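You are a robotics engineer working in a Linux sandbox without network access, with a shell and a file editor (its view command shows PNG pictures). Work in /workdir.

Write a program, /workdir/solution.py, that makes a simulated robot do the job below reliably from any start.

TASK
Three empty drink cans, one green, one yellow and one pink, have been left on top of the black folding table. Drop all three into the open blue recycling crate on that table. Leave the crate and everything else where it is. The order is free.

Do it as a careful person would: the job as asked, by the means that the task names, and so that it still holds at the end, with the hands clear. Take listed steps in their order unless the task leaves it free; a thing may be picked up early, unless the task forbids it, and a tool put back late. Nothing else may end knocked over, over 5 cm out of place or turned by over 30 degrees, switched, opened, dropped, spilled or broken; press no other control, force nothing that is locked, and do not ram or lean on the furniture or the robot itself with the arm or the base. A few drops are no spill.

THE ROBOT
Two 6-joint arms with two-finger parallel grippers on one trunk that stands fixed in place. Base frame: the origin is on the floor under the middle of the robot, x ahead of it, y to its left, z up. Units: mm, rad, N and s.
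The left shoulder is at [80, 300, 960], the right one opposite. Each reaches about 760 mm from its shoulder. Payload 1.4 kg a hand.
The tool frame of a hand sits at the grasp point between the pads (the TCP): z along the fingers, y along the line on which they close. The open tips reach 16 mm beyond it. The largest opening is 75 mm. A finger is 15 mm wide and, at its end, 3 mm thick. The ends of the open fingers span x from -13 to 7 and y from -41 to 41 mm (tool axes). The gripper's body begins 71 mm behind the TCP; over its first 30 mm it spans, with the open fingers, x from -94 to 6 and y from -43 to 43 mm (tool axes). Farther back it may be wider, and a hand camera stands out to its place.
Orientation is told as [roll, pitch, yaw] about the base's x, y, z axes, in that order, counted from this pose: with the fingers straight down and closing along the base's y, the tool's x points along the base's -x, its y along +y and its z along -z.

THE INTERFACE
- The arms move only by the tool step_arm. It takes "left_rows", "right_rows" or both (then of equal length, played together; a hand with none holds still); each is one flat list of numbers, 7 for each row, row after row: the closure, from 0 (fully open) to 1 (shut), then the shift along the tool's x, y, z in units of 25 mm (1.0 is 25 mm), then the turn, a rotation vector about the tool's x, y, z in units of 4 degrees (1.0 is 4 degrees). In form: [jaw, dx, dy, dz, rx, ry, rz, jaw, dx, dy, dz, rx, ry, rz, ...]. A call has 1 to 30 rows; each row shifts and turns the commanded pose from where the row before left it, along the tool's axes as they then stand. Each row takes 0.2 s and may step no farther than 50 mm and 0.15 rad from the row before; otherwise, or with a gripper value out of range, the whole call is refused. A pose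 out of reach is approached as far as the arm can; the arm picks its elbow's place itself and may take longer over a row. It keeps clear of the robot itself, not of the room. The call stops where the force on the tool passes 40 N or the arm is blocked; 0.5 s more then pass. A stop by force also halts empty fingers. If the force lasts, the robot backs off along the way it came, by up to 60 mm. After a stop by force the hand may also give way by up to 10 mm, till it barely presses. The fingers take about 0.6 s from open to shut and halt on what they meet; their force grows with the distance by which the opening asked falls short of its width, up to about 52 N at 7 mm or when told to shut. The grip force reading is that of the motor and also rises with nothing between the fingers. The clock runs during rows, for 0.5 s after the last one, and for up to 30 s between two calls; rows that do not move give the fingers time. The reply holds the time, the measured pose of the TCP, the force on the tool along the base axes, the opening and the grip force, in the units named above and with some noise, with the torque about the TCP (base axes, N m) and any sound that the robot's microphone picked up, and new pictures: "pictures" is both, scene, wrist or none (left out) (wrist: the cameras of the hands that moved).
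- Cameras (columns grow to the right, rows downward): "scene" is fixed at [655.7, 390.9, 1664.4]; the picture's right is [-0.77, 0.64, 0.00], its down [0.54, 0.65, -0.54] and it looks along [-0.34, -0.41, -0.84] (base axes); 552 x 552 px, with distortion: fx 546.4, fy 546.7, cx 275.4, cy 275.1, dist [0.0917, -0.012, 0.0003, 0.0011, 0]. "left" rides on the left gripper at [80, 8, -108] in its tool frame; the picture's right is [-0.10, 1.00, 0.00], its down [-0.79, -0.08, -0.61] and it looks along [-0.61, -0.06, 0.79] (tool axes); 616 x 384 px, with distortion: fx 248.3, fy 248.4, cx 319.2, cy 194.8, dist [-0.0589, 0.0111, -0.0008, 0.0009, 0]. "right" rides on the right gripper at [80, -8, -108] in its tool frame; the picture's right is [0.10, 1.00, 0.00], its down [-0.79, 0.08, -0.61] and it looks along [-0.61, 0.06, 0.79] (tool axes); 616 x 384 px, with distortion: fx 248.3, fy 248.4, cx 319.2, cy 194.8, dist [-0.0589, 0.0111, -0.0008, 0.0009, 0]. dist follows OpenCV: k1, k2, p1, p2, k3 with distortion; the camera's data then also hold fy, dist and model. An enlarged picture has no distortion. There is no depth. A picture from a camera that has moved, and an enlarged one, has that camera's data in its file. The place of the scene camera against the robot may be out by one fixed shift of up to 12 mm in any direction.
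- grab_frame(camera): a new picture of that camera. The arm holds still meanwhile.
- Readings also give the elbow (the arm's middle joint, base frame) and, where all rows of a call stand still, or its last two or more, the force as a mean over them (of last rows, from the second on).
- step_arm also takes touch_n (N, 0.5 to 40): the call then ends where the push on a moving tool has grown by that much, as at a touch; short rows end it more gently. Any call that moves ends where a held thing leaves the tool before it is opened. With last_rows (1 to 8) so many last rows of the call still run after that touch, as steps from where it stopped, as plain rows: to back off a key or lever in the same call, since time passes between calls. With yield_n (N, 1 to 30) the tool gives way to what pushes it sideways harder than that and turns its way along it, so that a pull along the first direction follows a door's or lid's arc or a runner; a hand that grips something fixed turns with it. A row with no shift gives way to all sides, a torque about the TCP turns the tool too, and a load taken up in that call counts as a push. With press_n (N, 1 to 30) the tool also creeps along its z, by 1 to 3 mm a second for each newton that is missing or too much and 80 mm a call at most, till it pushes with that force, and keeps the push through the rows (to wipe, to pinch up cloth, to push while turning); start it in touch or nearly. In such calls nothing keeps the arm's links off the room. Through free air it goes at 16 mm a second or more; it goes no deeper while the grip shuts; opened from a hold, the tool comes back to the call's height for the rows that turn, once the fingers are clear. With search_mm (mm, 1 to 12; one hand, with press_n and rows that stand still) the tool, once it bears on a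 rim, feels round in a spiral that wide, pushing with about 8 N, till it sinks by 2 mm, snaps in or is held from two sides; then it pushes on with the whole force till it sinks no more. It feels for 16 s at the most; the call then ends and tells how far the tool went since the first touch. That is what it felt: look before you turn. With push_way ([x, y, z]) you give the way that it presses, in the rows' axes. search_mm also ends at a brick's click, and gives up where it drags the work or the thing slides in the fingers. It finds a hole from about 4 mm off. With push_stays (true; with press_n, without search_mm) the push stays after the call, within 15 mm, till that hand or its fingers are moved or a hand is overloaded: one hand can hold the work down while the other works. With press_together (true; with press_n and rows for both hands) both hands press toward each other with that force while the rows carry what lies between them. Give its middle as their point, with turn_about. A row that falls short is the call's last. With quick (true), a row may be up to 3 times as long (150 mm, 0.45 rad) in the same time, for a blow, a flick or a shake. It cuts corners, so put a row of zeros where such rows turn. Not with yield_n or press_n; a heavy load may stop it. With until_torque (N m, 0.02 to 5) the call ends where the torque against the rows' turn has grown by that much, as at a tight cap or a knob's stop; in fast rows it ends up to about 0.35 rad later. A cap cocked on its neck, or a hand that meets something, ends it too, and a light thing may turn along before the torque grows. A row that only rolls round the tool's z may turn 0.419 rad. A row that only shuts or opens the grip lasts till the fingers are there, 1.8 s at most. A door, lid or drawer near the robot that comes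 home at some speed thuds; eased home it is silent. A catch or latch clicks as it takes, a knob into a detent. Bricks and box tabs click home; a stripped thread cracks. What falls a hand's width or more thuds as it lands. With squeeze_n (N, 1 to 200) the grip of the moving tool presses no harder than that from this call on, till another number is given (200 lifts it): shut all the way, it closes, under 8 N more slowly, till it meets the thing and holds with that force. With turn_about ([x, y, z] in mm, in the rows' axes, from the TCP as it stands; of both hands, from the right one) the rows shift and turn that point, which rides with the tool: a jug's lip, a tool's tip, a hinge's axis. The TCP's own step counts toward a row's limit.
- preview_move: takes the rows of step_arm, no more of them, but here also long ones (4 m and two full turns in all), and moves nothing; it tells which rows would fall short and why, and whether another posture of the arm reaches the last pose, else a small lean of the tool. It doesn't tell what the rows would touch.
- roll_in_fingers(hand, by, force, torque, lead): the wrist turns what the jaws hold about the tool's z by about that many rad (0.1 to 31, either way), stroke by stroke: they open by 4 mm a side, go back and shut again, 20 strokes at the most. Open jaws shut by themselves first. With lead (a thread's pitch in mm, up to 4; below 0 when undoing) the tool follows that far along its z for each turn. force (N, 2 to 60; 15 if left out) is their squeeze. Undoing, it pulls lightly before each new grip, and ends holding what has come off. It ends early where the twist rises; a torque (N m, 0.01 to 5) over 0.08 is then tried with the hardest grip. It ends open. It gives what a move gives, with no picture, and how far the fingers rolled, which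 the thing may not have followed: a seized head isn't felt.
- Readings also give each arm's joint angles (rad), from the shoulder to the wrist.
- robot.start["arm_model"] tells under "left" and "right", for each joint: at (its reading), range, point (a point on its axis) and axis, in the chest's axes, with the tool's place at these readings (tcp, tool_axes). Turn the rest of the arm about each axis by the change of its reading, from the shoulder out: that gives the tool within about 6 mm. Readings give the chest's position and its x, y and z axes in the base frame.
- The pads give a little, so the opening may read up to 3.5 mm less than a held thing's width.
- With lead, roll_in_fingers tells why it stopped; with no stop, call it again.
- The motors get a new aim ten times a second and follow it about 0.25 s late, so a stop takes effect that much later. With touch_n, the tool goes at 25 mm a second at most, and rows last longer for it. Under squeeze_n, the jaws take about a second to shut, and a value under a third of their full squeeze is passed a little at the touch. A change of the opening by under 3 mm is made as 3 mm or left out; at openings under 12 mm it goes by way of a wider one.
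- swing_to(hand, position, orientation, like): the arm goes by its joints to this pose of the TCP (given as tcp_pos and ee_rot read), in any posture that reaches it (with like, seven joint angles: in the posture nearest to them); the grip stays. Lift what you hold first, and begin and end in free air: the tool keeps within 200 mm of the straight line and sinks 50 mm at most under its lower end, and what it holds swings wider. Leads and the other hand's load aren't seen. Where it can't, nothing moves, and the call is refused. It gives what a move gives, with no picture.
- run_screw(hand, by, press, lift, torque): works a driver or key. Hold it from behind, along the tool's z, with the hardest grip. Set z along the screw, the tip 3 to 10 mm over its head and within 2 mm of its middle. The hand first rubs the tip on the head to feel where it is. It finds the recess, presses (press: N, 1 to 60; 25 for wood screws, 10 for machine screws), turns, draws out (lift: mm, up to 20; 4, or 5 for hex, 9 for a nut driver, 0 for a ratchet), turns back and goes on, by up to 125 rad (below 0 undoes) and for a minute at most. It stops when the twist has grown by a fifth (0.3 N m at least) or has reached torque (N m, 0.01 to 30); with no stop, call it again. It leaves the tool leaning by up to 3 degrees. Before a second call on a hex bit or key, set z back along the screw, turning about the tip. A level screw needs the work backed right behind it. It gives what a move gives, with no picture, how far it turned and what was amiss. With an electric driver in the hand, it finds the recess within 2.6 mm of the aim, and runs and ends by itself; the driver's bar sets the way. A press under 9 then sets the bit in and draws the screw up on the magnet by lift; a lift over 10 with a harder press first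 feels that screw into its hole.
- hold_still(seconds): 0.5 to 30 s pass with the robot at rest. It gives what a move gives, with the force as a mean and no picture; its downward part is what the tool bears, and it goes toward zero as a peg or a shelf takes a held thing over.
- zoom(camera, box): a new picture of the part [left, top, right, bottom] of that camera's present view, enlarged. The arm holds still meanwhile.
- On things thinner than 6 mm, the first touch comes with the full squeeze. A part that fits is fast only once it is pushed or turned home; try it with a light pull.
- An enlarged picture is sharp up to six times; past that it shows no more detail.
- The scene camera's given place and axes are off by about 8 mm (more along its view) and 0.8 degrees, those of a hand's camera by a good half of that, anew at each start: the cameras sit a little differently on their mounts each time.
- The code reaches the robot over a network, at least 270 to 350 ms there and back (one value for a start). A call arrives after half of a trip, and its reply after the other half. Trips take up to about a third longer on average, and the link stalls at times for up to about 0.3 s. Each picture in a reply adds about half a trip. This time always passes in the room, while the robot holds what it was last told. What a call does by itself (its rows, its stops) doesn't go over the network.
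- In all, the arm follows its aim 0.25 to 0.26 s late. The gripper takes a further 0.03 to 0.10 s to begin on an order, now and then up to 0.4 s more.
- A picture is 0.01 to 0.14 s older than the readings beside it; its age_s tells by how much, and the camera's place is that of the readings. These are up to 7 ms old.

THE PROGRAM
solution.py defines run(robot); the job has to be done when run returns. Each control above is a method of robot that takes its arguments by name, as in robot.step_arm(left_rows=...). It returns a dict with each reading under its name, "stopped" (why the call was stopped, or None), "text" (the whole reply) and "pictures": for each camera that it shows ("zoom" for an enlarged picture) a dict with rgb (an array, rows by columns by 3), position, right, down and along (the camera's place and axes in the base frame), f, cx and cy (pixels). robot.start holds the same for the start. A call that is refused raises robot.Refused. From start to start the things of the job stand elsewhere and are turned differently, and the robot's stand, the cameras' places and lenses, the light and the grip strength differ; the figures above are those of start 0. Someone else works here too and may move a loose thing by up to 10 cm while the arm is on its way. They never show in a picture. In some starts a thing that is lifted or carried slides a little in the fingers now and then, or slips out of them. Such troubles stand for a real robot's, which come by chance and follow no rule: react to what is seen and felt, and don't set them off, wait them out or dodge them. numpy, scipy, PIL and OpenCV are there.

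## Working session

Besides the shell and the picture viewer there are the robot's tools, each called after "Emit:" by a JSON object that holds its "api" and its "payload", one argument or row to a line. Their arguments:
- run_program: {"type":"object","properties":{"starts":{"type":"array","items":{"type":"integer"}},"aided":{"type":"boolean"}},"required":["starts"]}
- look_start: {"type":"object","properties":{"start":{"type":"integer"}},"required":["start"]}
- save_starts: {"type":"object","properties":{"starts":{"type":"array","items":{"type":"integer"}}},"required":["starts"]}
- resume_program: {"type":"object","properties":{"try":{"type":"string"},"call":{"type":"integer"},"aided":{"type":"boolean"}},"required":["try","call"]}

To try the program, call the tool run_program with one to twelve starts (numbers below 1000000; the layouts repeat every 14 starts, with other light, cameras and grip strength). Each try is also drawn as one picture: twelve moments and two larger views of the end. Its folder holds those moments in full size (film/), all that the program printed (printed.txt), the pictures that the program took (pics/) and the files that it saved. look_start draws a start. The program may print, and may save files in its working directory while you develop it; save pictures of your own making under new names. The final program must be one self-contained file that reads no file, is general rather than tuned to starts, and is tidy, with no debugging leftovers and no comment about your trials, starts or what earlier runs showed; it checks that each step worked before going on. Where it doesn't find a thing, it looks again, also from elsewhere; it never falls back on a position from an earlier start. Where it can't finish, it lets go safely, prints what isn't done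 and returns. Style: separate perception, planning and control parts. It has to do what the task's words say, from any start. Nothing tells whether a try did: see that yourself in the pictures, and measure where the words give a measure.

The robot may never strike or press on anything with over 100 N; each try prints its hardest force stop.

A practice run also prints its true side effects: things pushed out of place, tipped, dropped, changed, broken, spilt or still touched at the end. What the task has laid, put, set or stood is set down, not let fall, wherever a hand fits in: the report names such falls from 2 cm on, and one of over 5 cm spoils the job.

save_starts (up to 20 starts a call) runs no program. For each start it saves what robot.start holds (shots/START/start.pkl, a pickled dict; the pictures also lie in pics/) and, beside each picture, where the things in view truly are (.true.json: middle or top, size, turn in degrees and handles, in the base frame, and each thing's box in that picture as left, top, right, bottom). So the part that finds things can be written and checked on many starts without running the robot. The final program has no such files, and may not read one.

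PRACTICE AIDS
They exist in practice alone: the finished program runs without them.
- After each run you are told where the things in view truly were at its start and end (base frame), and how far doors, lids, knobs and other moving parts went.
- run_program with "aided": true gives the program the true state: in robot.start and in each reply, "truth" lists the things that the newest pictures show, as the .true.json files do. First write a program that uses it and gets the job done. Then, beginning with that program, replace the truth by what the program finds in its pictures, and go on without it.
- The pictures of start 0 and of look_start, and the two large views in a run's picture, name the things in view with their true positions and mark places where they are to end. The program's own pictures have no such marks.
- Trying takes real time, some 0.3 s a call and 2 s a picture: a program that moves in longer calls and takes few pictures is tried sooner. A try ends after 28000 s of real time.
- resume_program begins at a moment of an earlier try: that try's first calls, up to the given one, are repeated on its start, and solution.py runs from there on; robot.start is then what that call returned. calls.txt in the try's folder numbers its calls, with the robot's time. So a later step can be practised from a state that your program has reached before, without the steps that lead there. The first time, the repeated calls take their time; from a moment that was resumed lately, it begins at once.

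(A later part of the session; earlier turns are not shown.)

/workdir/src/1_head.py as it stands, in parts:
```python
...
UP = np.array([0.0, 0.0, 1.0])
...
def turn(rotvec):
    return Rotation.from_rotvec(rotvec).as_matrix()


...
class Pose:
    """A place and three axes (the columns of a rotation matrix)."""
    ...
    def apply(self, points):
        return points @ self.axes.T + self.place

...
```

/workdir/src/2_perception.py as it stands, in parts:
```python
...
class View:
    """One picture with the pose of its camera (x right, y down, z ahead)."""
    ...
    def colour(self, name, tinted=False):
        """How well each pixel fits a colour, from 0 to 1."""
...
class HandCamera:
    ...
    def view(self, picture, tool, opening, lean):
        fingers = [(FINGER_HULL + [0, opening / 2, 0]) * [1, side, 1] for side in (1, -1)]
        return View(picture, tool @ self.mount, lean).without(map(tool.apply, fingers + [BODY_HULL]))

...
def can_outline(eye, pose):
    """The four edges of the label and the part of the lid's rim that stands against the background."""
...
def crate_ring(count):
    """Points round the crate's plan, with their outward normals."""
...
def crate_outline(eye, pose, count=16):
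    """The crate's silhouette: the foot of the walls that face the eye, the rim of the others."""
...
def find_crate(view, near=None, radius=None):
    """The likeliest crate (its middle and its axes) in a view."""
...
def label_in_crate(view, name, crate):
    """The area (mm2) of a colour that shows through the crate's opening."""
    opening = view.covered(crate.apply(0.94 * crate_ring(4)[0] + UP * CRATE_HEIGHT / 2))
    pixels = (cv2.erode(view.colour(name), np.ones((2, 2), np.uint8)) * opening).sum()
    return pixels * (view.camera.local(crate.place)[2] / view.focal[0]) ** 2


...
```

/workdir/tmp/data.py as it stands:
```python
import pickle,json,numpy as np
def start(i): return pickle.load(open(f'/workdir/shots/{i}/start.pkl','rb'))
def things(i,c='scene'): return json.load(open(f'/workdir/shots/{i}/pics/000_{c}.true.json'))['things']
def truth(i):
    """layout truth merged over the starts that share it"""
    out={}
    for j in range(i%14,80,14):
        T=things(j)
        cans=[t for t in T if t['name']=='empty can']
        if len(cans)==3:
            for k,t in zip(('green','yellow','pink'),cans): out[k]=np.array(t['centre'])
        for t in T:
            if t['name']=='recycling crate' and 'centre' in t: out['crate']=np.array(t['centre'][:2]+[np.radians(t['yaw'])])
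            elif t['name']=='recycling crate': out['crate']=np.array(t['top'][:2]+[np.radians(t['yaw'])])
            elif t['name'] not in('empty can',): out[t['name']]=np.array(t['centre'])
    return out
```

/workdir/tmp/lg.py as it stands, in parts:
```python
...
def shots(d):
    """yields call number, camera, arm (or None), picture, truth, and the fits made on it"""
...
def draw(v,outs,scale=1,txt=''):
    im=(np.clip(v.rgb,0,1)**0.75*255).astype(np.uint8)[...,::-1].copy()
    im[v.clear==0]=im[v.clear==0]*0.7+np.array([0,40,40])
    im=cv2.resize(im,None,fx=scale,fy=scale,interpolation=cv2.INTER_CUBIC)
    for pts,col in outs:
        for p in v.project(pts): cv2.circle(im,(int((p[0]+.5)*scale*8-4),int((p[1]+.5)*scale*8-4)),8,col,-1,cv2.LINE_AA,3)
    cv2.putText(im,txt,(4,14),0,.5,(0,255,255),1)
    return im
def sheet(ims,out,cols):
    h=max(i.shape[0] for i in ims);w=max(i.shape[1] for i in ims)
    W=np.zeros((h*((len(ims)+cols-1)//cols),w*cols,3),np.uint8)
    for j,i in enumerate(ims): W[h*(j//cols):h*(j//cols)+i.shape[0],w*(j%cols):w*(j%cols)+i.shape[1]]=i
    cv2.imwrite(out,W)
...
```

```bash
cd /workdir && cat src/5_job.py tmp/debug.py tmp/lg.py tmp/place_err.py
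```

```text
# ------------------------------------------------------------------------- job

MAX_ROUNDS = 14
MAX_LOOKS = 20
SEEN, SEEN_LYING = 0.4, 0.55    # the least quality of a sighting
SEEN_AREA = 120.0               # mm2 of a label in the crate


class Job:
    """Surveys the table, brings one can to the crate, and again, until all are seen in the crate."""

    def __init__(self, robot):
        self.robot = robot
        self.arms = [Arm(robot, hand) for hand in HANDS]
        self.scene = None
        self.released = {}          # where cans were let go, in the crate's frame
        self.attempts = dict.fromkeys(COLOURS, 0)

    def run(self):
        left = list(COLOURS)
        for round_ in range(MAX_ROUNDS + 1):
            try:
                self.survey()
                left = [name for name in COLOURS
                        if name not in self.scene.cans or not self.scene.in_crate(self.scene.cans[name])]
                if not left or round_ == MAX_ROUNDS:
                    break
                self.bring(*self.choose(left))
            except Setback as setback:
                print(f"Setback: {setback}.")
        print(f"Not done: not seen in the crate: {', '.join(left)}." if left else "All three cans are in the crate.")

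    def scene_view(self):
        return View(self.robot.grab_frame(camera="scene")["pictures"]["scene"])

    def survey(self):
        """Finds the crate and the cans anew, and looks from elsewhere for what is missing."""
        for arm in self.arms:
            arm.withdraw()
        views = [self.scene_view()] + [arm.look() for arm in self.arms]
        crate = find_crate(views[0])
        if crate.quality < SEEN:
            crate = best(map(find_crate, views[1:]))
        if crate.quality < SEEN:
            raise Setback("the crate is not to be seen")
        self.scene = Scene(turned_like(on_table(crate), self.scene.crate) if self.scene else on_table(crate))
        for arm in self.arms:
            if arm.lean == READ_LEAN:
                self.align_with_crate(arm, find_crate(arm.view(), self.scene.crate.place, 90))
        self.note_cans([views[0]] + [arm.view() for arm in self.arms])
        for index, arm in itertools.product(range(1, len(LOOKOUTS)), self.arms):
            if len(self.scene.cans) < len(COLOURS):
                arm.move(arm.linkage.lookout(index))
                self.note_cans([arm.look()])
                arm.withdraw()

    def align_with_crate(self, arm, sighting):
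        if sighting.quality > SEEN:
            arm.align(turned_like(sighting.pose, self.scene.crate), self.scene.crate, ROUGH_LEAN)

    def note_cans(self, views):
        """Adds the cans that some views show to the scene, looking into the crate first."""
        for name in COLOURS:
            if name not in self.scene.cans:
                found = self.find_in_crate(views, name) or self.find_on_table(views, name)
                if found:
                    self.scene.cans[name] = found.pose

    def find_in_crate(self, views, name):
        """A can whose label shows in the crate. Where its shape doesn't, it is taken to be where it was let go."""
        crate = self.scene.crate
        views = [view for view in views if label_in_crate(view, name, crate) > SEEN_AREA]
        if not views:
            return None
        assumed = Sighting(crate @ self.released[name], 0.5, None) if name in self.released else Sighting(crate, 0, None)
        return best([assumed] + [sighting for view in views for sighting in sightings_in_crate(view, name, crate)
                                 if self.scene.in_crate(sighting.pose)])

    def find_on_table(self, views, name):
        return best(sighting for view in views for sighting in can_sightings(view, view.colour(name))
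                    if sighting.quality > (SEEN if stands(sighting.pose) else SEEN_LYING))

    def choose(self, names):
        """The can and the arm with the most promising grasp."""
        options = []
        for name, arm in itertools.product(names, self.arms):
            plan = name in self.scene.cans and plan_grasp(self.scene, name, arm.linkage)
            if plan:
                distance = np.linalg.norm(plan.hand.place - arm.linkage.shoulder)
                options.append((plan.score - 0.03 * distance - 8 * self.attempts[name], name, arm))
        if not options:
            raise Setback(f"no grasp for {', '.join(names)}")
        _, name, arm = max(options, key=lambda option: option[0])
        return arm, name

    def bring(self, arm, name):
        """Takes one can to the crate. If that fails with the can still in hand, it is put back."""
        self.attempts[name] += 1
        grasp = self.close_in(arm, name)
        held = arm.pose.inverse() @ self.scene.cans[name]
        arm.grip()
        if not arm.holding:
            arm.release()
            raise Setback(f"the fingers missed the {name} can")
        try:
            arm.move(grasp.raised, CARRY_STEP, within=8)
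            self.deliver(arm, name, held)
        finally:
            if arm.holding:
                arm.move(arm.linkage.raised(arm.pose, arm.pose.place, grasp.raised.place[2]) or arm.pose, CARRY_STEP)
                arm.move(grasp.raised, CARRY_STEP)
                arm.lower(grasp.hand)
                arm.release()

    def watch_can(self, arm, name, last):
        """Looks for a can near its last pose. A standing can also tells the hand which way is up.

        Returns the can's pose, or None, and how far (mm) the look was from what was expected.
        """
        sighting = track_can(arm.look(), name, last)
        if sighting.quality < SEEN:
            return None, np.inf
        can = sighting.pose
        surprise = np.linalg.norm(can.place - last.place) + 200 * np.linalg.norm(np.cross(can.z, last.z))
        if stands(can):
            place = np.r_[can.place[:2], REST_Z + CAN_HALF]
            arm.align(can, Pose(place, swing(can.z, unit(can.z + 2 * UP)) @ can.axes),
                      FINE_LEAN if surprise < 12 else ROUGH_LEAN)
            can = Pose(place, swing(can.z, UP) @ can.axes)
        return can, surprise

    def close_in(self, arm, name):
        """Brings the open fingers round a can stage by stage, looking at each. Returns the plan followed.

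        The fingers pass the can's top only after two looks from just outside have shown it at rest.
        """
        plan, misses = None, 0
        for _ in range(MAX_LOOKS):
            last = self.scene.cans[name]
            if plan is None:
                plan, planned, stage, looks = plan_grasp(self.scene, name, arm.linkage), last, 0, 0
                if plan is None:
                    raise Setback(f"no grasp for the {name} can")
            grasp = follow(plan.hand, planned, last)
            inside = stage > 1
            arm.move(backed(grasp, STANDOFFS[stage]), FINE_STEP if inside else FREE_STEP, within=4 if stage else None)
            can, surprise = self.watch_can(arm, name, last)
            if can is None:
                misses += 1
                if misses > 2:
                    raise Setback(f"the {name} can is not where it was")
                stage, looks = max(stage - 1, 0), 0
                continue
            self.scene.cans[name] = can
            looks += 1
            miss = abs(backed(follow(plan.hand, planned, can), STANDOFFS[stage]).local(arm.pose.place))
            if np.linalg.norm(can.place - planned.place) > 25 or abs(can.z @ planned.z) < 0.95:
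                if inside:
                    arm.move(backed(grasp, STANDOFFS[1]), FINE_STEP)
                plan = None
            elif inside and miss[1] > 7:
                stage, looks = 1, 0
            elif surprise < 12 and (stage == 0 or (miss[1] < 2.5 and max(miss) < 7 and (inside or looks > 1))):
                if stage == len(STANDOFFS) - 1:
                    return Plan(arm.pose, plan.raised.shifted(can.place - planned.place), plan.score)
                stage, looks = stage + 1, 0
        raise Setback(f"the hand did not settle on the {name} can")

    def watch_crate(self, arm, name, held):
        """Looks at the held can and at the crate under it. Returns the can's pose in the hand."""
        view = arm.look()
        can = held_can(view, name, arm.pose @ held)
        if can.quality > SEEN:
            held = arm.pose.inverse() @ can.pose
        before = self.scene.crate
        crate = find_crate(self.scene_view(), before.place, 140)
        if crate.quality > SEEN:
            self.scene.move_crate(on_table(crate))
        steady = np.linalg.norm(self.scene.crate.place - before.place) < 8
        if steady:
            view = view.without([(arm.pose @ held).apply(CAN_POINTS * 1.1)])
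            self.align_with_crate(arm, refine_crate(view, self.scene.crate, [15, 15, 4, 0.012, 0.012, 0.03]))
        return held, steady

    def deliver(self, arm, name, held):
        """Carries a can over a free place in the crate, checks the aim by sight, lowers it and lets go."""
        steady = False
        for _ in range(8):
            plan = plan_release(self.scene, name, arm.linkage, arm.pose, held)
            if plan is None:
                raise Setback("no free place in the crate within reach")
            aimed = steady and np.linalg.norm(plan.raised.place - arm.pose.place) < 45
            arm.move(plan.raised, CARRY_STEP)
            if aimed:
                arrived = arm.lower(plan.hand)
                if not arm.holding:
                    break
                if arrived:
                    arm.release()
                    self.released[name] = self.scene.crate.inverse() @ arm.pose @ held
                    return
                self.scene.blocked.append(arm.pose @ held)
                arm.move(plan.raised, CARRY_STEP)
            held, steady = self.watch_crate(arm, name, held)
        raise Setback(f"the {name} can " + ("found no way into the crate" if arm.holding else "slipped out"))


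def follow(hand, can_then, can_now):
    """A hand's pose at a can, carried along to where the can is now."""
    axis = can_now.z * np.sign(can_now.z @ can_then.z)
    return hand.turned(swing(can_then.z, axis), can_then.place).shifted(can_now.place - can_then.place)


def run(robot):
    Job(robot).run()


# ---- development only
import pickle, time
np.set_printoptions(precision=1, suppress=True, linewidth=200)
LOG = []
STATE = {"t": 0, "n": 0}
class Spy:
    def __init__(s, robot):
        s.r = robot; s.start = robot.start; s.Refused = robot.Refused
        LOG.append(("start", {}, dict(robot.start)))
    def __getattr__(s, name):
        f = getattr(s.r, name)
        def call(**kw):
            r = f(**kw)
            STATE["t"] = r.get("t", STATE["t"]); STATE["n"] += 1
            if r.get("truth"): STATE["truth"] = r["truth"]
            LOG.append((name, kw, dict(r)))
            bad = [l for l in r["text"].split("\n") if "reach" in l or "itself" in l or "sound" in l or "heard" in l]
            if bad or r.get("stopped"): say("  !!", r.get("stopped"), bad)
            return r
        return call
TRACE = open("trace.txt", "w")
def say(*a): print(f"[{STATE['n']} {STATE['t']:.1f}]", *a, file=TRACE, flush=True)
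_print = print
def print(*a, **k):
    _print(*a, **k)
    if "file" not in k: _print("##", *a, file=TRACE, flush=True)
def deg(m): return np.degrees(rotvec(m))
def wrap(owner, name, after):
    f = owner[name] if isinstance(owner, dict) else getattr(owner, name)
    def g(*a, **k):
        out = f(*a, **k); after(out, *a); return out
    if isinstance(owner, dict): owner[name] = g
    else: setattr(owner, name, g)
G = globals()
def keep(kind, s, *extra):
    LOG.append(("fit", dict(kind=kind, n=STATE["n"], q=s.quality, pose=(s.pose.place, s.pose.axes), cam=(s.view.camera.place, s.view.camera.axes), lean=s.view.lean, extra=extra), {}))
wrap(G, "track_can", lambda s, v, n, l: (keep("track", s, n, (l.place, l.axes)), say("  track", n, f"q {s.quality:.2f}", s.pose.place, "d", s.pose.place - l.place, "axis", s.pose.z * 57.3)))
wrap(G, "held_can", lambda s, v, n, l: (keep("held", s, n, (l.place, l.axes)), say("  held", n, f"q {s.quality:.2f}", "d", s.pose.place - l.place, "axis", s.pose.z * 57.3, l.z * 57.3)))
wrap(G, "plan_release", lambda p, sc, n, l, h, held: p and say("  release", n, sc.crate.local(lowest(p.hand @ held)), "at", (p.hand @ held).place, f"lean {np.degrees(np.arccos(-p.hand.z[2])):.0f} score {p.score:.1f}"))
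wrap(Job, "align_with_crate", lambda o, j, a, s: (keep("crate", s, a.hand), say("  crate", a.hand, f"q {s.quality:.2f}", s.pose.place - j.scene.crate.place, "shift", a.linkage.shift, "skew", deg(a.linkage.skew))))
wrap(Job, "note_cans", lambda o, j, v: say("scene: crate", j.scene.crate.place, {n: (c.place.round().tolist(), round(float(c.z[2]), 2), bool(j.scene.in_crate(c))) for n, c in j.scene.cans.items()}))
wrap(Job, "choose", lambda o, j, n: say("CHOOSE", o[0].hand, o[1]))
wrap(Job, "close_in", lambda p, j, a, n: say("  in place", a.pose.local(j.scene.cans[n].place), f"lean {np.degrees(np.arccos(-p.hand.z[2])):.0f} score {p.score:.1f}", "shift", a.linkage.shift, "skew", deg(a.linkage.skew)))
wrap(Arm, "grip", lambda o, a: say("  grip", a.opening, LOG[-1][2].get(a.hand + "_gripper_force")))
wrap(Arm, "lower", lambda o, a, g: say("  lowered", a.pose.place - g.place, a.opening, o))
def run(robot):
    try:
        Job(Spy(robot)).run()
    finally:
        pickle.dump(LOG, open("log.pkl", "wb"))
import pickle,glob,sys,time,re,numpy as np,cv2
exec(compile(''.join(open(f).read() for f in sorted(glob.glob('/workdir/src/[1-5]_*.py'))),'src','exec'))
from data import truth as layout
np.set_printoptions(precision=1,suppress=True,linewidth=200)
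def load(d): return pickle.load(open(d+'/log.pkl','rb'))
def rd(r,h): return Pose(np.array(r[h+'_tcp_pos']),Rotation.from_euler('xyz',r[h+'_ee_rot']).as_matrix()@DOWN_AXES)
class Fake:
    def __init__(s,start): s.start=start
def shots(d):
    """yields call number, camera, arm (or None), picture, truth, and the fits made on it"""
    L=load(d);arms={h:Arm(Fake(L[0][2]),h) for h in HANDS};n=0;out=[]
    for name,kw,r in L[1:]:
        if name=='fit':
            continue
        n+=1
        if name=='grab_frame':
            c=kw['camera'];fits=[k for m,k,_ in L if m=='fit' and n<=k['n']<=n+2]
            if c!='scene': arms[c].note_picture(r)
            yield n,c,arms.get(c),r['pictures'][c],r.get('truth'),fits
        else:
            for a in arms.values(): a.note(r)
def draw(v,outs,scale=1,txt=''):
    im=(np.clip(v.rgb,0,1)**0.75*255).astype(np.uint8)[...,::-1].copy()
    im[v.clear==0]=im[v.clear==0]*0.7+np.array([0,40,40])
    im=cv2.resize(im,None,fx=scale,fy=scale,interpolation=cv2.INTER_CUBIC)
    for pts,col in outs:
        for p in v.project(pts): cv2.circle(im,(int((p[0]+.5)*scale*8-4),int((p[1]+.5)*scale*8-4)),8,col,-1,cv2.LINE_AA,3)
    cv2.putText(im,txt,(4,14),0,.5,(0,255,255),1)
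    return im
def sheet(ims,out,cols):
    h=max(i.shape[0] for i in ims);w=max(i.shape[1] for i in ims)
    W=np.zeros((h*((len(ims)+cols-1)//cols),w*cols,3),np.uint8)
    for j,i in enumerate(ims): W[h*(j//cols):h*(j//cols)+i.shape[0],w*(j%cols):w*(j%cols)+i.shape[1]]=i
    cv2.imwrite(out,W)
def runs(pat): return sorted(glob.glob('/workdir/runs/'+pat),key=lambda d:(d.split('/')[-1][:3],int(d.split('start')[1])))
from lg import *
E=[]
for d in runs(sys.argv[1]):
    i=int(d.split('start')[1]);T=layout(i);cr=Pose(np.r_[T['crate'][:2],790],turn(UP*T['crate'][2]))
    tr=open(d+'/trace.txt').read().split('\n') 
    L=[l for l in load(d) if l[0]!='fit']
    crate=None;row=[]
    for j,l in enumerate(tr):
        m=re.search(r'scene: crate \[(.*?)\]',l)
        if m: crate=np.array(m[1].split(),float)
        m=re.search(r'release (\w+) .* at \[(.*?)\] lean (\d+)',l)
        if m: name,at,lean=m[1],np.array(m[2].split(),float),m[3]
        m=re.search(r'\[(\d+) .*lowered \[(.*?)\]',l)
        if m:
            n=int(m[1]);at=at+np.array(m[2].split(),float)-crate
            cans=[np.array(t['centre']) for _,_,r in L[n+2:n+9] for t in r.get('truth') or [] if t['name']=='empty can']
            if cans:
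                c=min(cans,key=lambda c:np.linalg.norm(c-cr.place-at));e=(c-cr.place-at)
                row.append(f"{name[0]} {lean} {e} wall {117-33-abs(cr.local(c)[:2]).max():.0f}");E.append(e)
    print(i,' | '.join(row))
print(np.percentile(np.linalg.norm(np.array(E)[:,:2],axis=1),[50,75,90,100]))
```

```bash
cd /workdir && ls runs | tail -30 && cat runs/010_start22/trace.txt 2>/dev/null || ls runs/010*
```

```text
006_start7
006_start8
007_start0
007_start1
008_start0
008_start1
009_start10
009_start11
009_start12
009_start13
009_start2
009_start3
009_start4
009_start5
009_start6
009_start7
009_start8
009_start9
010_start14
010_start15
010_start16
010_start17
010_start18
010_start19
010_start20
010_start21
010_start22
010_start23
010_start24
010_start25
[5 4.8]   crate left q 0.70 [ 1.5 -4.9  7.6] shift [-4.6  2.  -8.1] skew [-0.6 -0.3  0. ]
[5 4.8]   crate right q 0.87 [14.  14.5  1.1] shift [-13.8 -12.7   0.8] skew [-1.   0.9  2. ]
[5 4.8] scene: crate [569.3 -30.4 790. ] {'green': ([445.0, -378.0, 808.0], 1.0, False), 'yellow': ([555.0, -271.0, 817.0], 1.0, False), 'pink': ([362.0, 111.0, 805.0], 1.0, False)}
[5 4.8] CHOOSE left pink
[7 11.4]   track pink q 0.85 [364.3 103.6 801.9] d [ 1.9 -7.5 -2.9] axis [-1.4  0.7 57.3]
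[9 13.3]   track pink q 0.85 [365.4 104.5 802.4] d [ 1.1  0.9 -0.6] axis [-0.3  0.2 57.3]
[11 15.7]   track pink q 0.81 [364.9 102.9 801.4] d [-0.5 -1.6 -1.6] axis [-0.2  0.2 57.3]
[15 20.1]   track pink q 0.80 [365.1 102.8 803.3] d [ 0.2 -0.1  0.3] axis [-0.1  0.1 57.3]
[18 24.1]   track pink q 0.80 [364.7 101.5 802.4] d [-0.4 -1.3 -0.6] axis [-0.2  0.1 57.3]
[20 26.7]   track pink q 0.91 [364.8 101.2 802.1] d [ 0.1 -0.3 -0.9] axis [-0.2 -0.3 57.3]
[20 26.7]   in place [10.3 -1.3 23.5] lean 26 score 20.4 shift [-0.8 -0.1 -1.9] skew [-0.3  1.4 -0.1]
[21 29.2]   grip 64.3 6.0
[23 32.6]   release pink [-60.  60. -40.] at [499.9  18.5 811.9] lean 25 score 26.2
[25 35.5]   held pink q 0.67 d [0.4 1.6 0.2] axis [-5.8  1.4 57. ] [-6.1  1.5 57. ]
[26 35.5]   crate left q 0.74 [2.4 1.  3. ] shift [-2.7 -3.1 -4.1] skew [-0.7  1.9 -0.1]
[26 35.5]   release pink [-60.  60. -40.] at [499.8  18.6 811.9] lean 25 score 33.4
[28 45.1]   lowered [0.7 0.2 2.1] 64.3 True
[34 51.4] scene: crate [569.1 -30.3 790. ] {'green': ([444.0, -379.0, 808.0], 1.0, False), 'yellow': ([569.0, -30.0, 790.0], 1.0, True), 'pink': ([500.0, 19.0, 813.0], 1.0, True)}
[34 51.4] CHOOSE right green
[36 56.1]   track green q 0.94 [ 449.2 -383.5  810.4] d [ 4.7 -4.3  2. ] axis [-0.4 -1.1 57.3]
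[39 59.6]   track green q 0.94 [ 449.6 -381.9  801.9] d [ 0.4  1.5 -1.1] axis [-0.3 -0.2 57.3]
[41 61.5]   track green q 0.97 [ 449.8 -381.4  802.9] d [ 0.3  0.5 -0.1] axis [-0.1 -0.1 57.3]
[43 64.0]   track green q 0.89 [ 449.8 -381.3  802.2] d [ 0.   0.1 -0.8] axis [-0.  -0.  57.3]
[46 67.9]   track green q 0.74 [ 450.1 -383.4  802.5] d [ 0.3 -2.  -0.5] axis [ 0.1 -0.1 57.3]
[46 67.9]   in place [11.6 -2.5 21.5] lean 28 score 20.4 shift [-12.7 -10.4  -3.9] skew [-0.1  1.1  1.5]
[47 70.4]   grip 64.6 8.2
[49 73.9]   release green [-60. -60. -40.] at [520.1 -99.6 812.5] lean 25 score 19.3
[51 77.9]   held green q 0.74 d [-1.7  2.9 -4.5] axis [-4.9 -2.5 57. ] [-3.1 -1.6 57.2]
[52 77.9]   crate right q 0.58 [-8.9 -0.4  0.9] shift [ -4.5 -11.9  -5.7] skew [-0.5  0.6  1.3]
[52 77.9]   release green [-60. -60. -40.] at [520.2 -99.7 811.6] lean 25 score 30.9
[55 89.2]   lowered [-0.8  0.  -1.8] 64.6 True
[61 95.3] scene: crate [569.  -30.3 790. ] {'green': ([516.0, -87.0, 818.0], 1.0, True), 'yellow': ([569.0, -30.0, 790.0], 1.0, True), 'pink': ([500.0, 19.0, 813.0], 1.0, True)}
## All three cans are in the crate.
```

```bash
cd /workdir/tmp && cat > v1.py <<'E'
from lg import *
d=sys.argv[1];ns=[int(a) for a in sys.argv[3:]];name=sys.argv[2]
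i=int(d.split('start')[1]);T=layout(i);cr=Pose(np.r_[T['crate'][:2],790],turn(UP*T['crate'][2]))
ims=[]
for n,c,arm,pic,tr,fits in shots(d):
    if n in ns:
        v=arm.view() if arm else View(pic)
        if arm:
            s=find_crate(v,cr.place,90);crate=s.pose
        else: crate=find_crate(v).pose
        im=draw(v,[(crate.apply(0.94*crate_ring(12)[0]+UP*50),(0,0,255))],1,f'{n} {c} {label_in_crate(v,name,crate):.0f}')
        m=cv2.erode(v.colour(name),np.ones((2,2),np.uint8))>0.3
        im[m]=(255,0,255)
        ims.append(im)
sheet(ims,'/workdir/tmp/o.png',3)
E
python v1.py ../runs/010_start22 yellow 3 4 5 32 33 34 59 60 61
```

```text
(no output)
```

View /workdir/tmp/o.png

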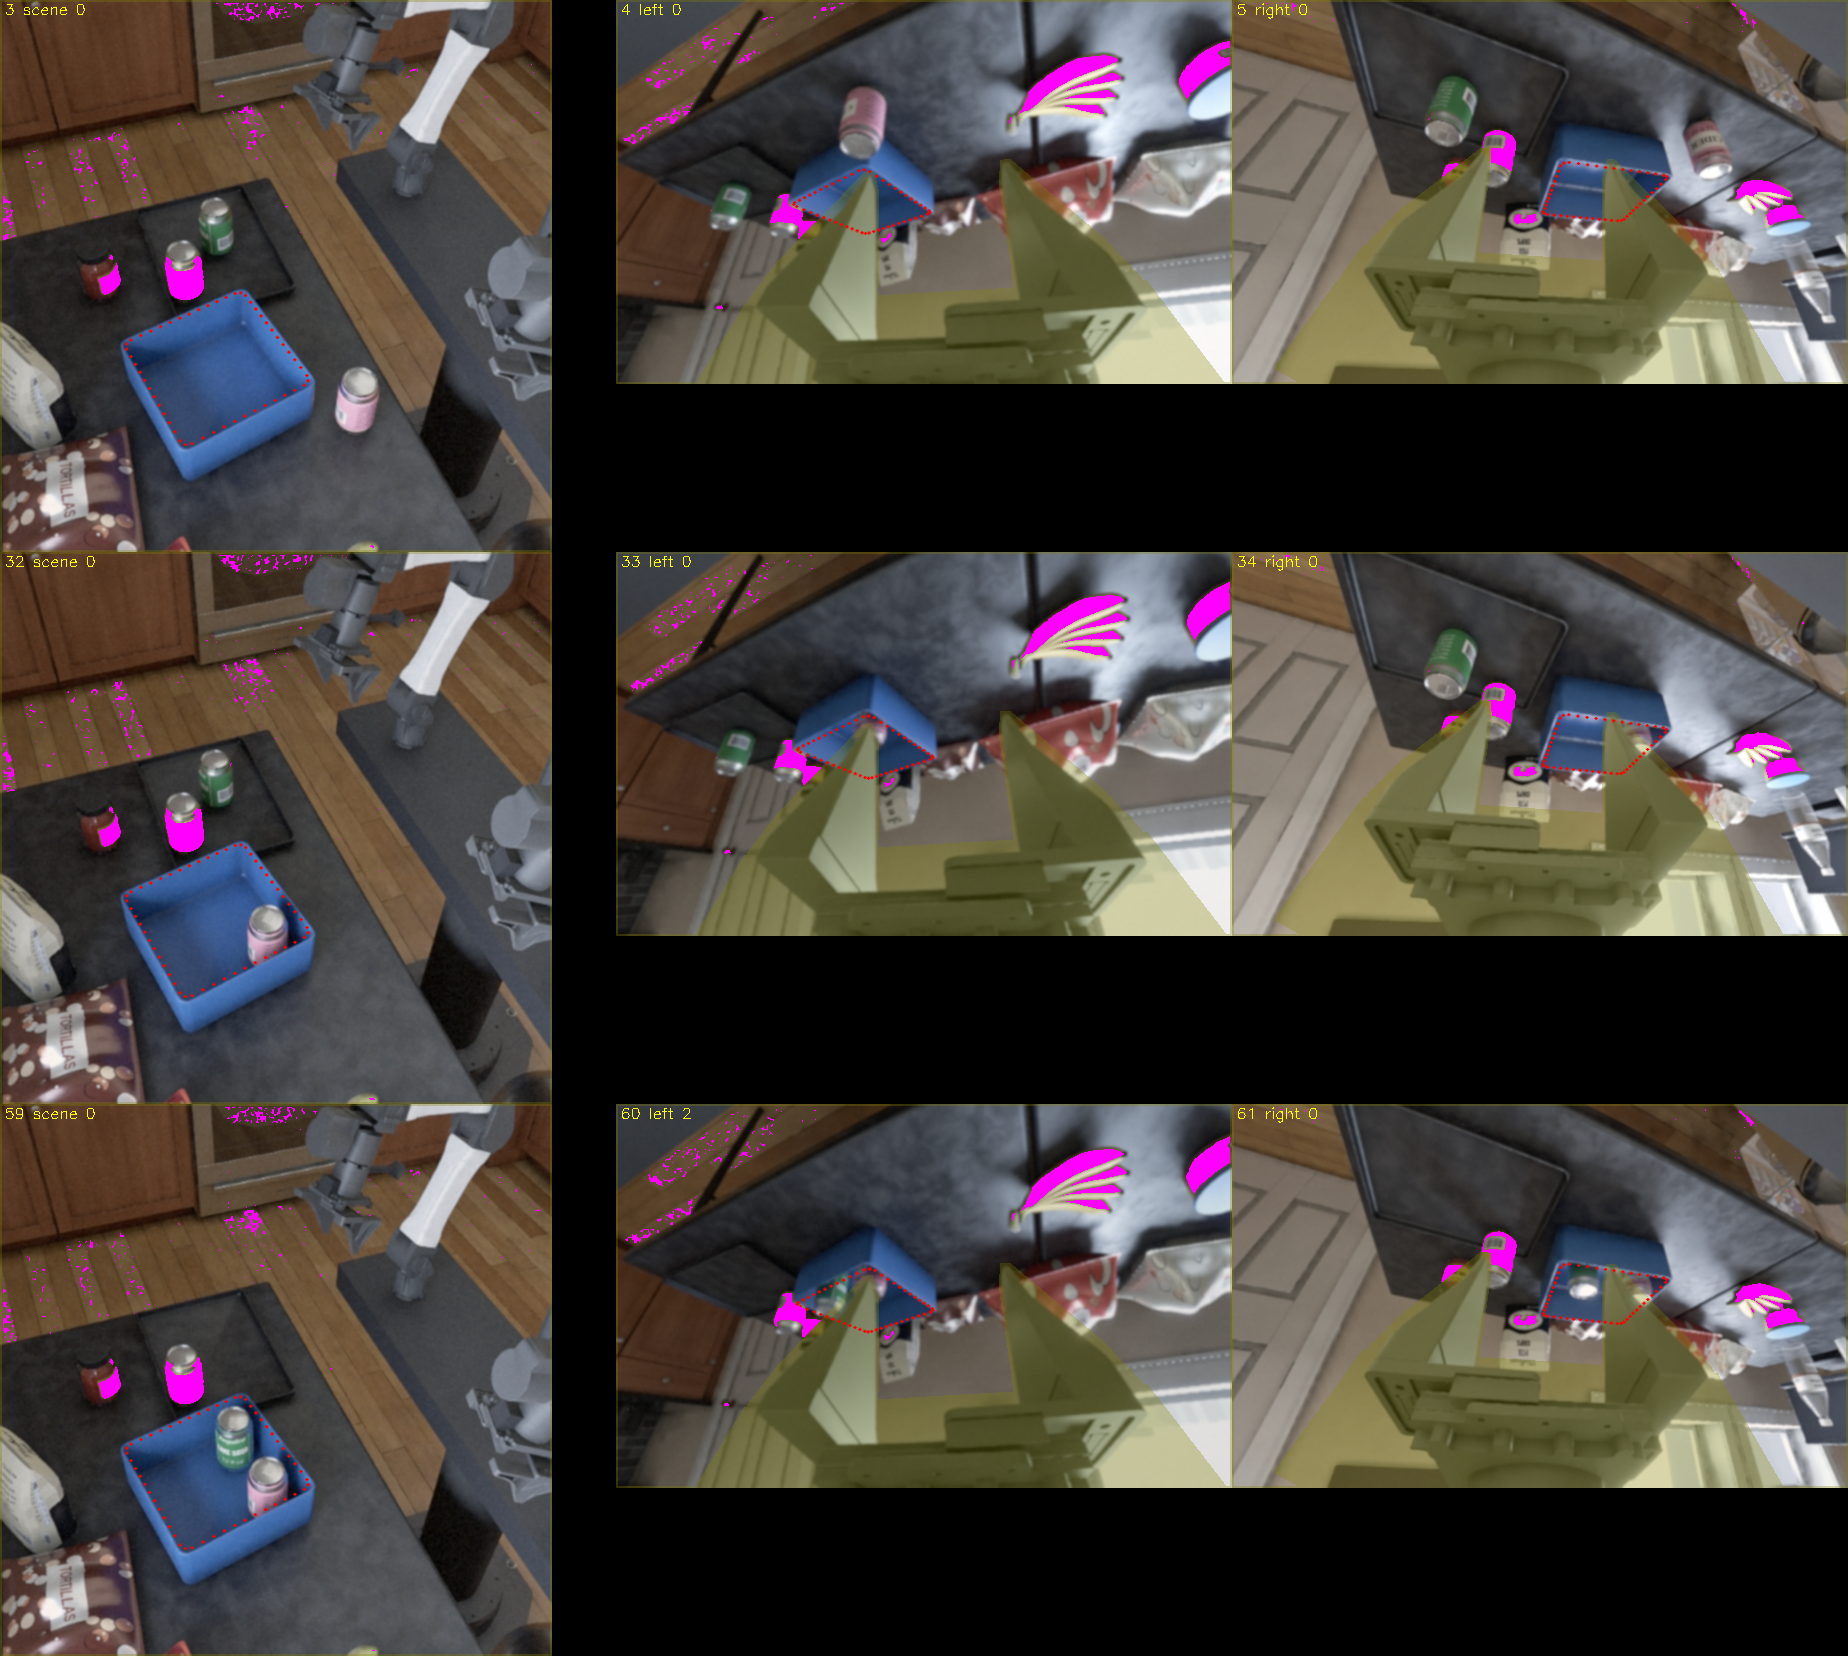

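```bash
cd /workdir && cat runs/010_start17/trace.txt | cut -c1-230
```

```text
[5 4.2]   crate left q 0.90 [  1.3   3.3 -10.9] shift [-13.4  -0.7  -1.4] skew [-0.9 -3.2  1.8]
[5 4.2]   crate right q 0.90 [-10.5  12.9  -8.1] shift [  0.1 -21.5 -11.8] skew [-2.6 -0.3  3.5]
[5 4.2] scene: crate [473.1  69.7 790. ] {'green': ([390.0, -206.0, 808.0], 1.0, False), 'yellow': ([551.0, -184.0, 809.0], 1.0, False), 'pink': ([450.0, 279.0, 796.0], 1.0, False)}
[5 4.2] CHOOSE right green
[7 10.6]   track green q 0.81 [ 398.4 -222.1  793.4] d [  8.6 -16.6 -14.7] axis [ 1.  -1.7 57.3]
[9 12.5]   track green q 0.84 [ 400.3 -222.6  795.8] d [ 1.8 -0.5 -7.2] axis [-3.8 -2.2 57.1]
[11 14.3]   track green q 0.89 [ 400.1 -222.4  804.2] d [-0.2  0.2  1.2] axis [-2.4 -0.6 57.2]
[14 17.6]   track green q 0.75 [ 406.  -221.7  804.9] d [5.9 0.7 1.9] axis [-0.7 -0.  57.3]
[16 19.5]   track green q 0.78 [ 405.7 -221.6  803.2] d [-0.3  0.1  0.2] axis [-1.3 -0.1 57.3]
[19 23.3]   track green q 0.79 [ 409.2 -220.3  804.7] d [3.5 1.3 1.7] axis [ 0.4  0.2 57.3]
[22 26.9]   track green q 0.66 [ 417.4 -216.6  796.2] d [ 8.2  3.7 -6.8] axis [ 1.8  0.4 57.3]
[25 31.6]   track green q 0.84 [ 402.2 -220.6  806.6] d [-15.2  -4.    3.6] axis [-0.6 -0.5 57.3]
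[27 33.3]   track green q 0.87 [ 401.1 -220.7  801.7] d [-1.  -0.1 -1.3] axis [-0.5 -0.3 57.3]
[31 38.1]   track green q 0.79 [ 409.  -220.2  805.1] d [7.9 0.5 2.1] axis [-0.8 -0.5 57.3]
[33 39.8]   track green q 0.74 [ 408.3 -220.9  804.3] d [-0.7 -0.6  1.3] axis [-0.4 -0.8 57.3]
[36 43.4]   track green q 0.69 [ 411.4 -219.7  804.3] d [3.1 1.2 1.3] axis [-0.9 -0.6 57.3]
[38 45.8]   track green q 0.68 [ 420.2 -215.7  797.7] d [ 8.9  4.  -5.3] axis [ 1.6  1.6 57.3]
[40 47.9]   track green q 0.65 [ 418.2 -215.6  805.9] d [-2.   0.1  2.9] axis [-0.2  0.5 57.3]
[40 47.9]   in place [ 8.9  0.3 17.5] lean 27 score 20.4 shift [ 14.  -10.2   8.3] skew [-1.1  4.9  2.7]
[41 50.4]   grip 64.4 6.0
[43 54.0]   release green [-60. -60. -40.] at [408.   15.3 812.1] lean 25 score 23.0
[45 57.6]   held green q 0.48 d [ 3.2  5.6 -5.9] axis [10.9 12.3 54.9] [ 0.1  1.5 57.3]
[46 57.6]   crate right q 0.39 [  7.7 -12.2  -1.7] shift [ 14.  -10.2   8.3] skew [-1.1  4.9  2.7]
[46 57.6]   release green [-60. -60. -40.] at [407.7  15.4 812.6] lean 40 score 30.0
[50 70.4]   lowered [2.1 1.5 2.5] 64.1 True
[56 76.9] scene: crate [465.4  67.6 790. ] {'green': ([385.0, 42.0, 810.0], 1.0, True), 'yellow': ([548.0, -182.0, 812.0], 1.0, False), 'pink': ([465.0, 68.0, 790.0], 1.0, True)}
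[56 76.9] CHOOSE right yellow
[58 82.9]   track yellow q 0.93 [ 563.3 -199.3  807.2] d [ 15.5 -17.8  -4.3] axis [ 3.7  0.9 57.2]
[60 84.7]   track yellow q 0.94 [ 564.7 -202.8  803.5] d [ 1.4 -3.5  0.5] axis [ 2.2  0.3 57.3]
[64 89.2]   track yellow q 0.93 [ 566.4 -200.9  802.3] d [ 1.7  1.9 -0.7] axis [ 1.   0.  57.3]
[66 91.0]   track yellow q 0.93 [ 566.4 -201.   803. ] d [-0.  -0.1 -0. ] axis [ 0.4 -0.  57.3]
[68 93.5]   track yellow q 0.92 [ 566.7 -200.7  802.8] d [ 0.4  0.4 -0.2] axis [ 0.1 -0.1 57.3]
[71 97.1]   track yellow q 0.78 [ 567.3 -201.5  802.3] d [ 0.5 -0.8 -0.7] axis [ 0.1  0.  57.3]
[71 97.1]   in place [12.8 -1.1 22.3] lean 27 score 20.4 shift [  1.3 -12.3  -0.9] skew [-0.6 -0.1  2.5]
[72 99.8]   grip 64.1 8.9
[73 102.1]   release yellow [ 60. -60. -40.] at [518.1   1.1 812.5] lean 30 score 15.9
[75 106.0]   held yellow q 0.81 d [-1.   0.8 -0.4] axis [-7.6 -7.6 56.3] [-7.7 -7.8 56.2]
[76 106.0]   crate right q 0.58 [ 6.2  0.8 -1.3] shift [ -6.2 -12.7   0.8] skew [-0.   0.3  3.4]
[76 106.0]   release yellow [ 60. -60. -40.] at [518.2   1.1 812.4] lean 30 score 21.2
[78 116.5]   lowered [-0.7 -0.8  0.8] 64.1 True
[84 122.9] scene: crate [465.3  67.5 790. ] {'green': ([383.0, 41.0, 808.0], 1.0, True), 'yellow': ([515.0, 11.0, 803.0], 1.0, True), 'pink': ([449.0, 279.0, 798.0], 1.0, False)}
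[84 122.9] CHOOSE left pink
[86 128.4]   track pink q 0.79 [448.  281.8 799.4] d [-0.6  2.9  1. ] axis [-0.6  0.1 57.3]
[90 133.2]   track pink q 0.80 [448.6 281.3 801.5] d [ 0.6 -0.6 -1.5] axis [-0.4 -0.2 57.3]
[92 135.2]   track pink q 0.77 [448.6 280.8 803.1] d [-0.  -0.4  0.1] axis [-0.2  0.1 57.3]
[95 139.2]   track pink q 0.78 [449.3 279.6 801.5] d [ 0.7 -1.2 -1.5] axis [ 0.2 -0.2 57.3]
[97 141.8]   track pink q 0.82 [449.4 279.1 803. ] d [ 0.1 -0.5  0. ] axis [-0.1  0.  57.3]
[97 141.8]   in place [ 8.  -1.3 21.6] lean 27 score 20.4 shift [-11.9  -0.5   5.8] skew [-0.8 -2.5  1.7]
[98 144.1]   grip 64.4 8.0
[100 147.8]   release pink [ 50.  50. -40.] at [520.7 111.5 811.9] lean 25 score 24.3
[102 150.8]   held pink q 0.58 d [-1.6  1.9 -1.4] axis [-3.2  1.4 57.2] [-4.4  1.6 57.1]
[103 150.8]   crate left q 0.66 [-3.3 -1.3  2.9] shift [-7.6 -0.7  3. ] skew [-0.9 -2.1  1.9]
[103 150.8]   release pink [ 50.  50. -40.] at [520.6 111.5 812.2] lean 30 score 31.0
[105 160.1]   lowered [ 1.2 -1.9  2. ] 64.4 True
[111 166.2] scene: crate [465.3  67.5 790. ] {'green': ([385.0, 42.0, 810.0], 1.0, True), 'yellow': ([517.0, 1.0, 813.0], 1.0, True), 'pink': ([517.0, 108.0, 798.0], 1.0, True)}
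## All three cans are in the crate.
```

```bash
cd /workdir/tmp && cat > v2.py <<'E'
from lg import *
d=sys.argv[1];ns=[int(a) for a in sys.argv[2:]]
ims=[]
for n,c,arm,pic,tr,fits in shots(d):
    if n in ns and arm:
        for f in fits:
            if f['n'] not in (n,n+1): continue
            if f['kind']=='track' and f['n']!=n: continue
            v=View(pic,Pose(*f['cam']));v.clear=arm.view().clear
            p=Pose(*f['pose'])
            out=crate_outline(v.camera.place,p)[0] if f['kind']=='crate' else can_outline(v.camera.place,p)[0]
            ims.append(draw(v,[(out,(0,0,255))],1,f"{n} {c} {f['kind']} {f['q']:.2f}"))
sheet(ims,'/workdir/tmp/o.png',3)
E
python v2.py ../runs/010_start17 7 9 11 14 19 22 25 31 38 40 45
```

```text
(no output)
```

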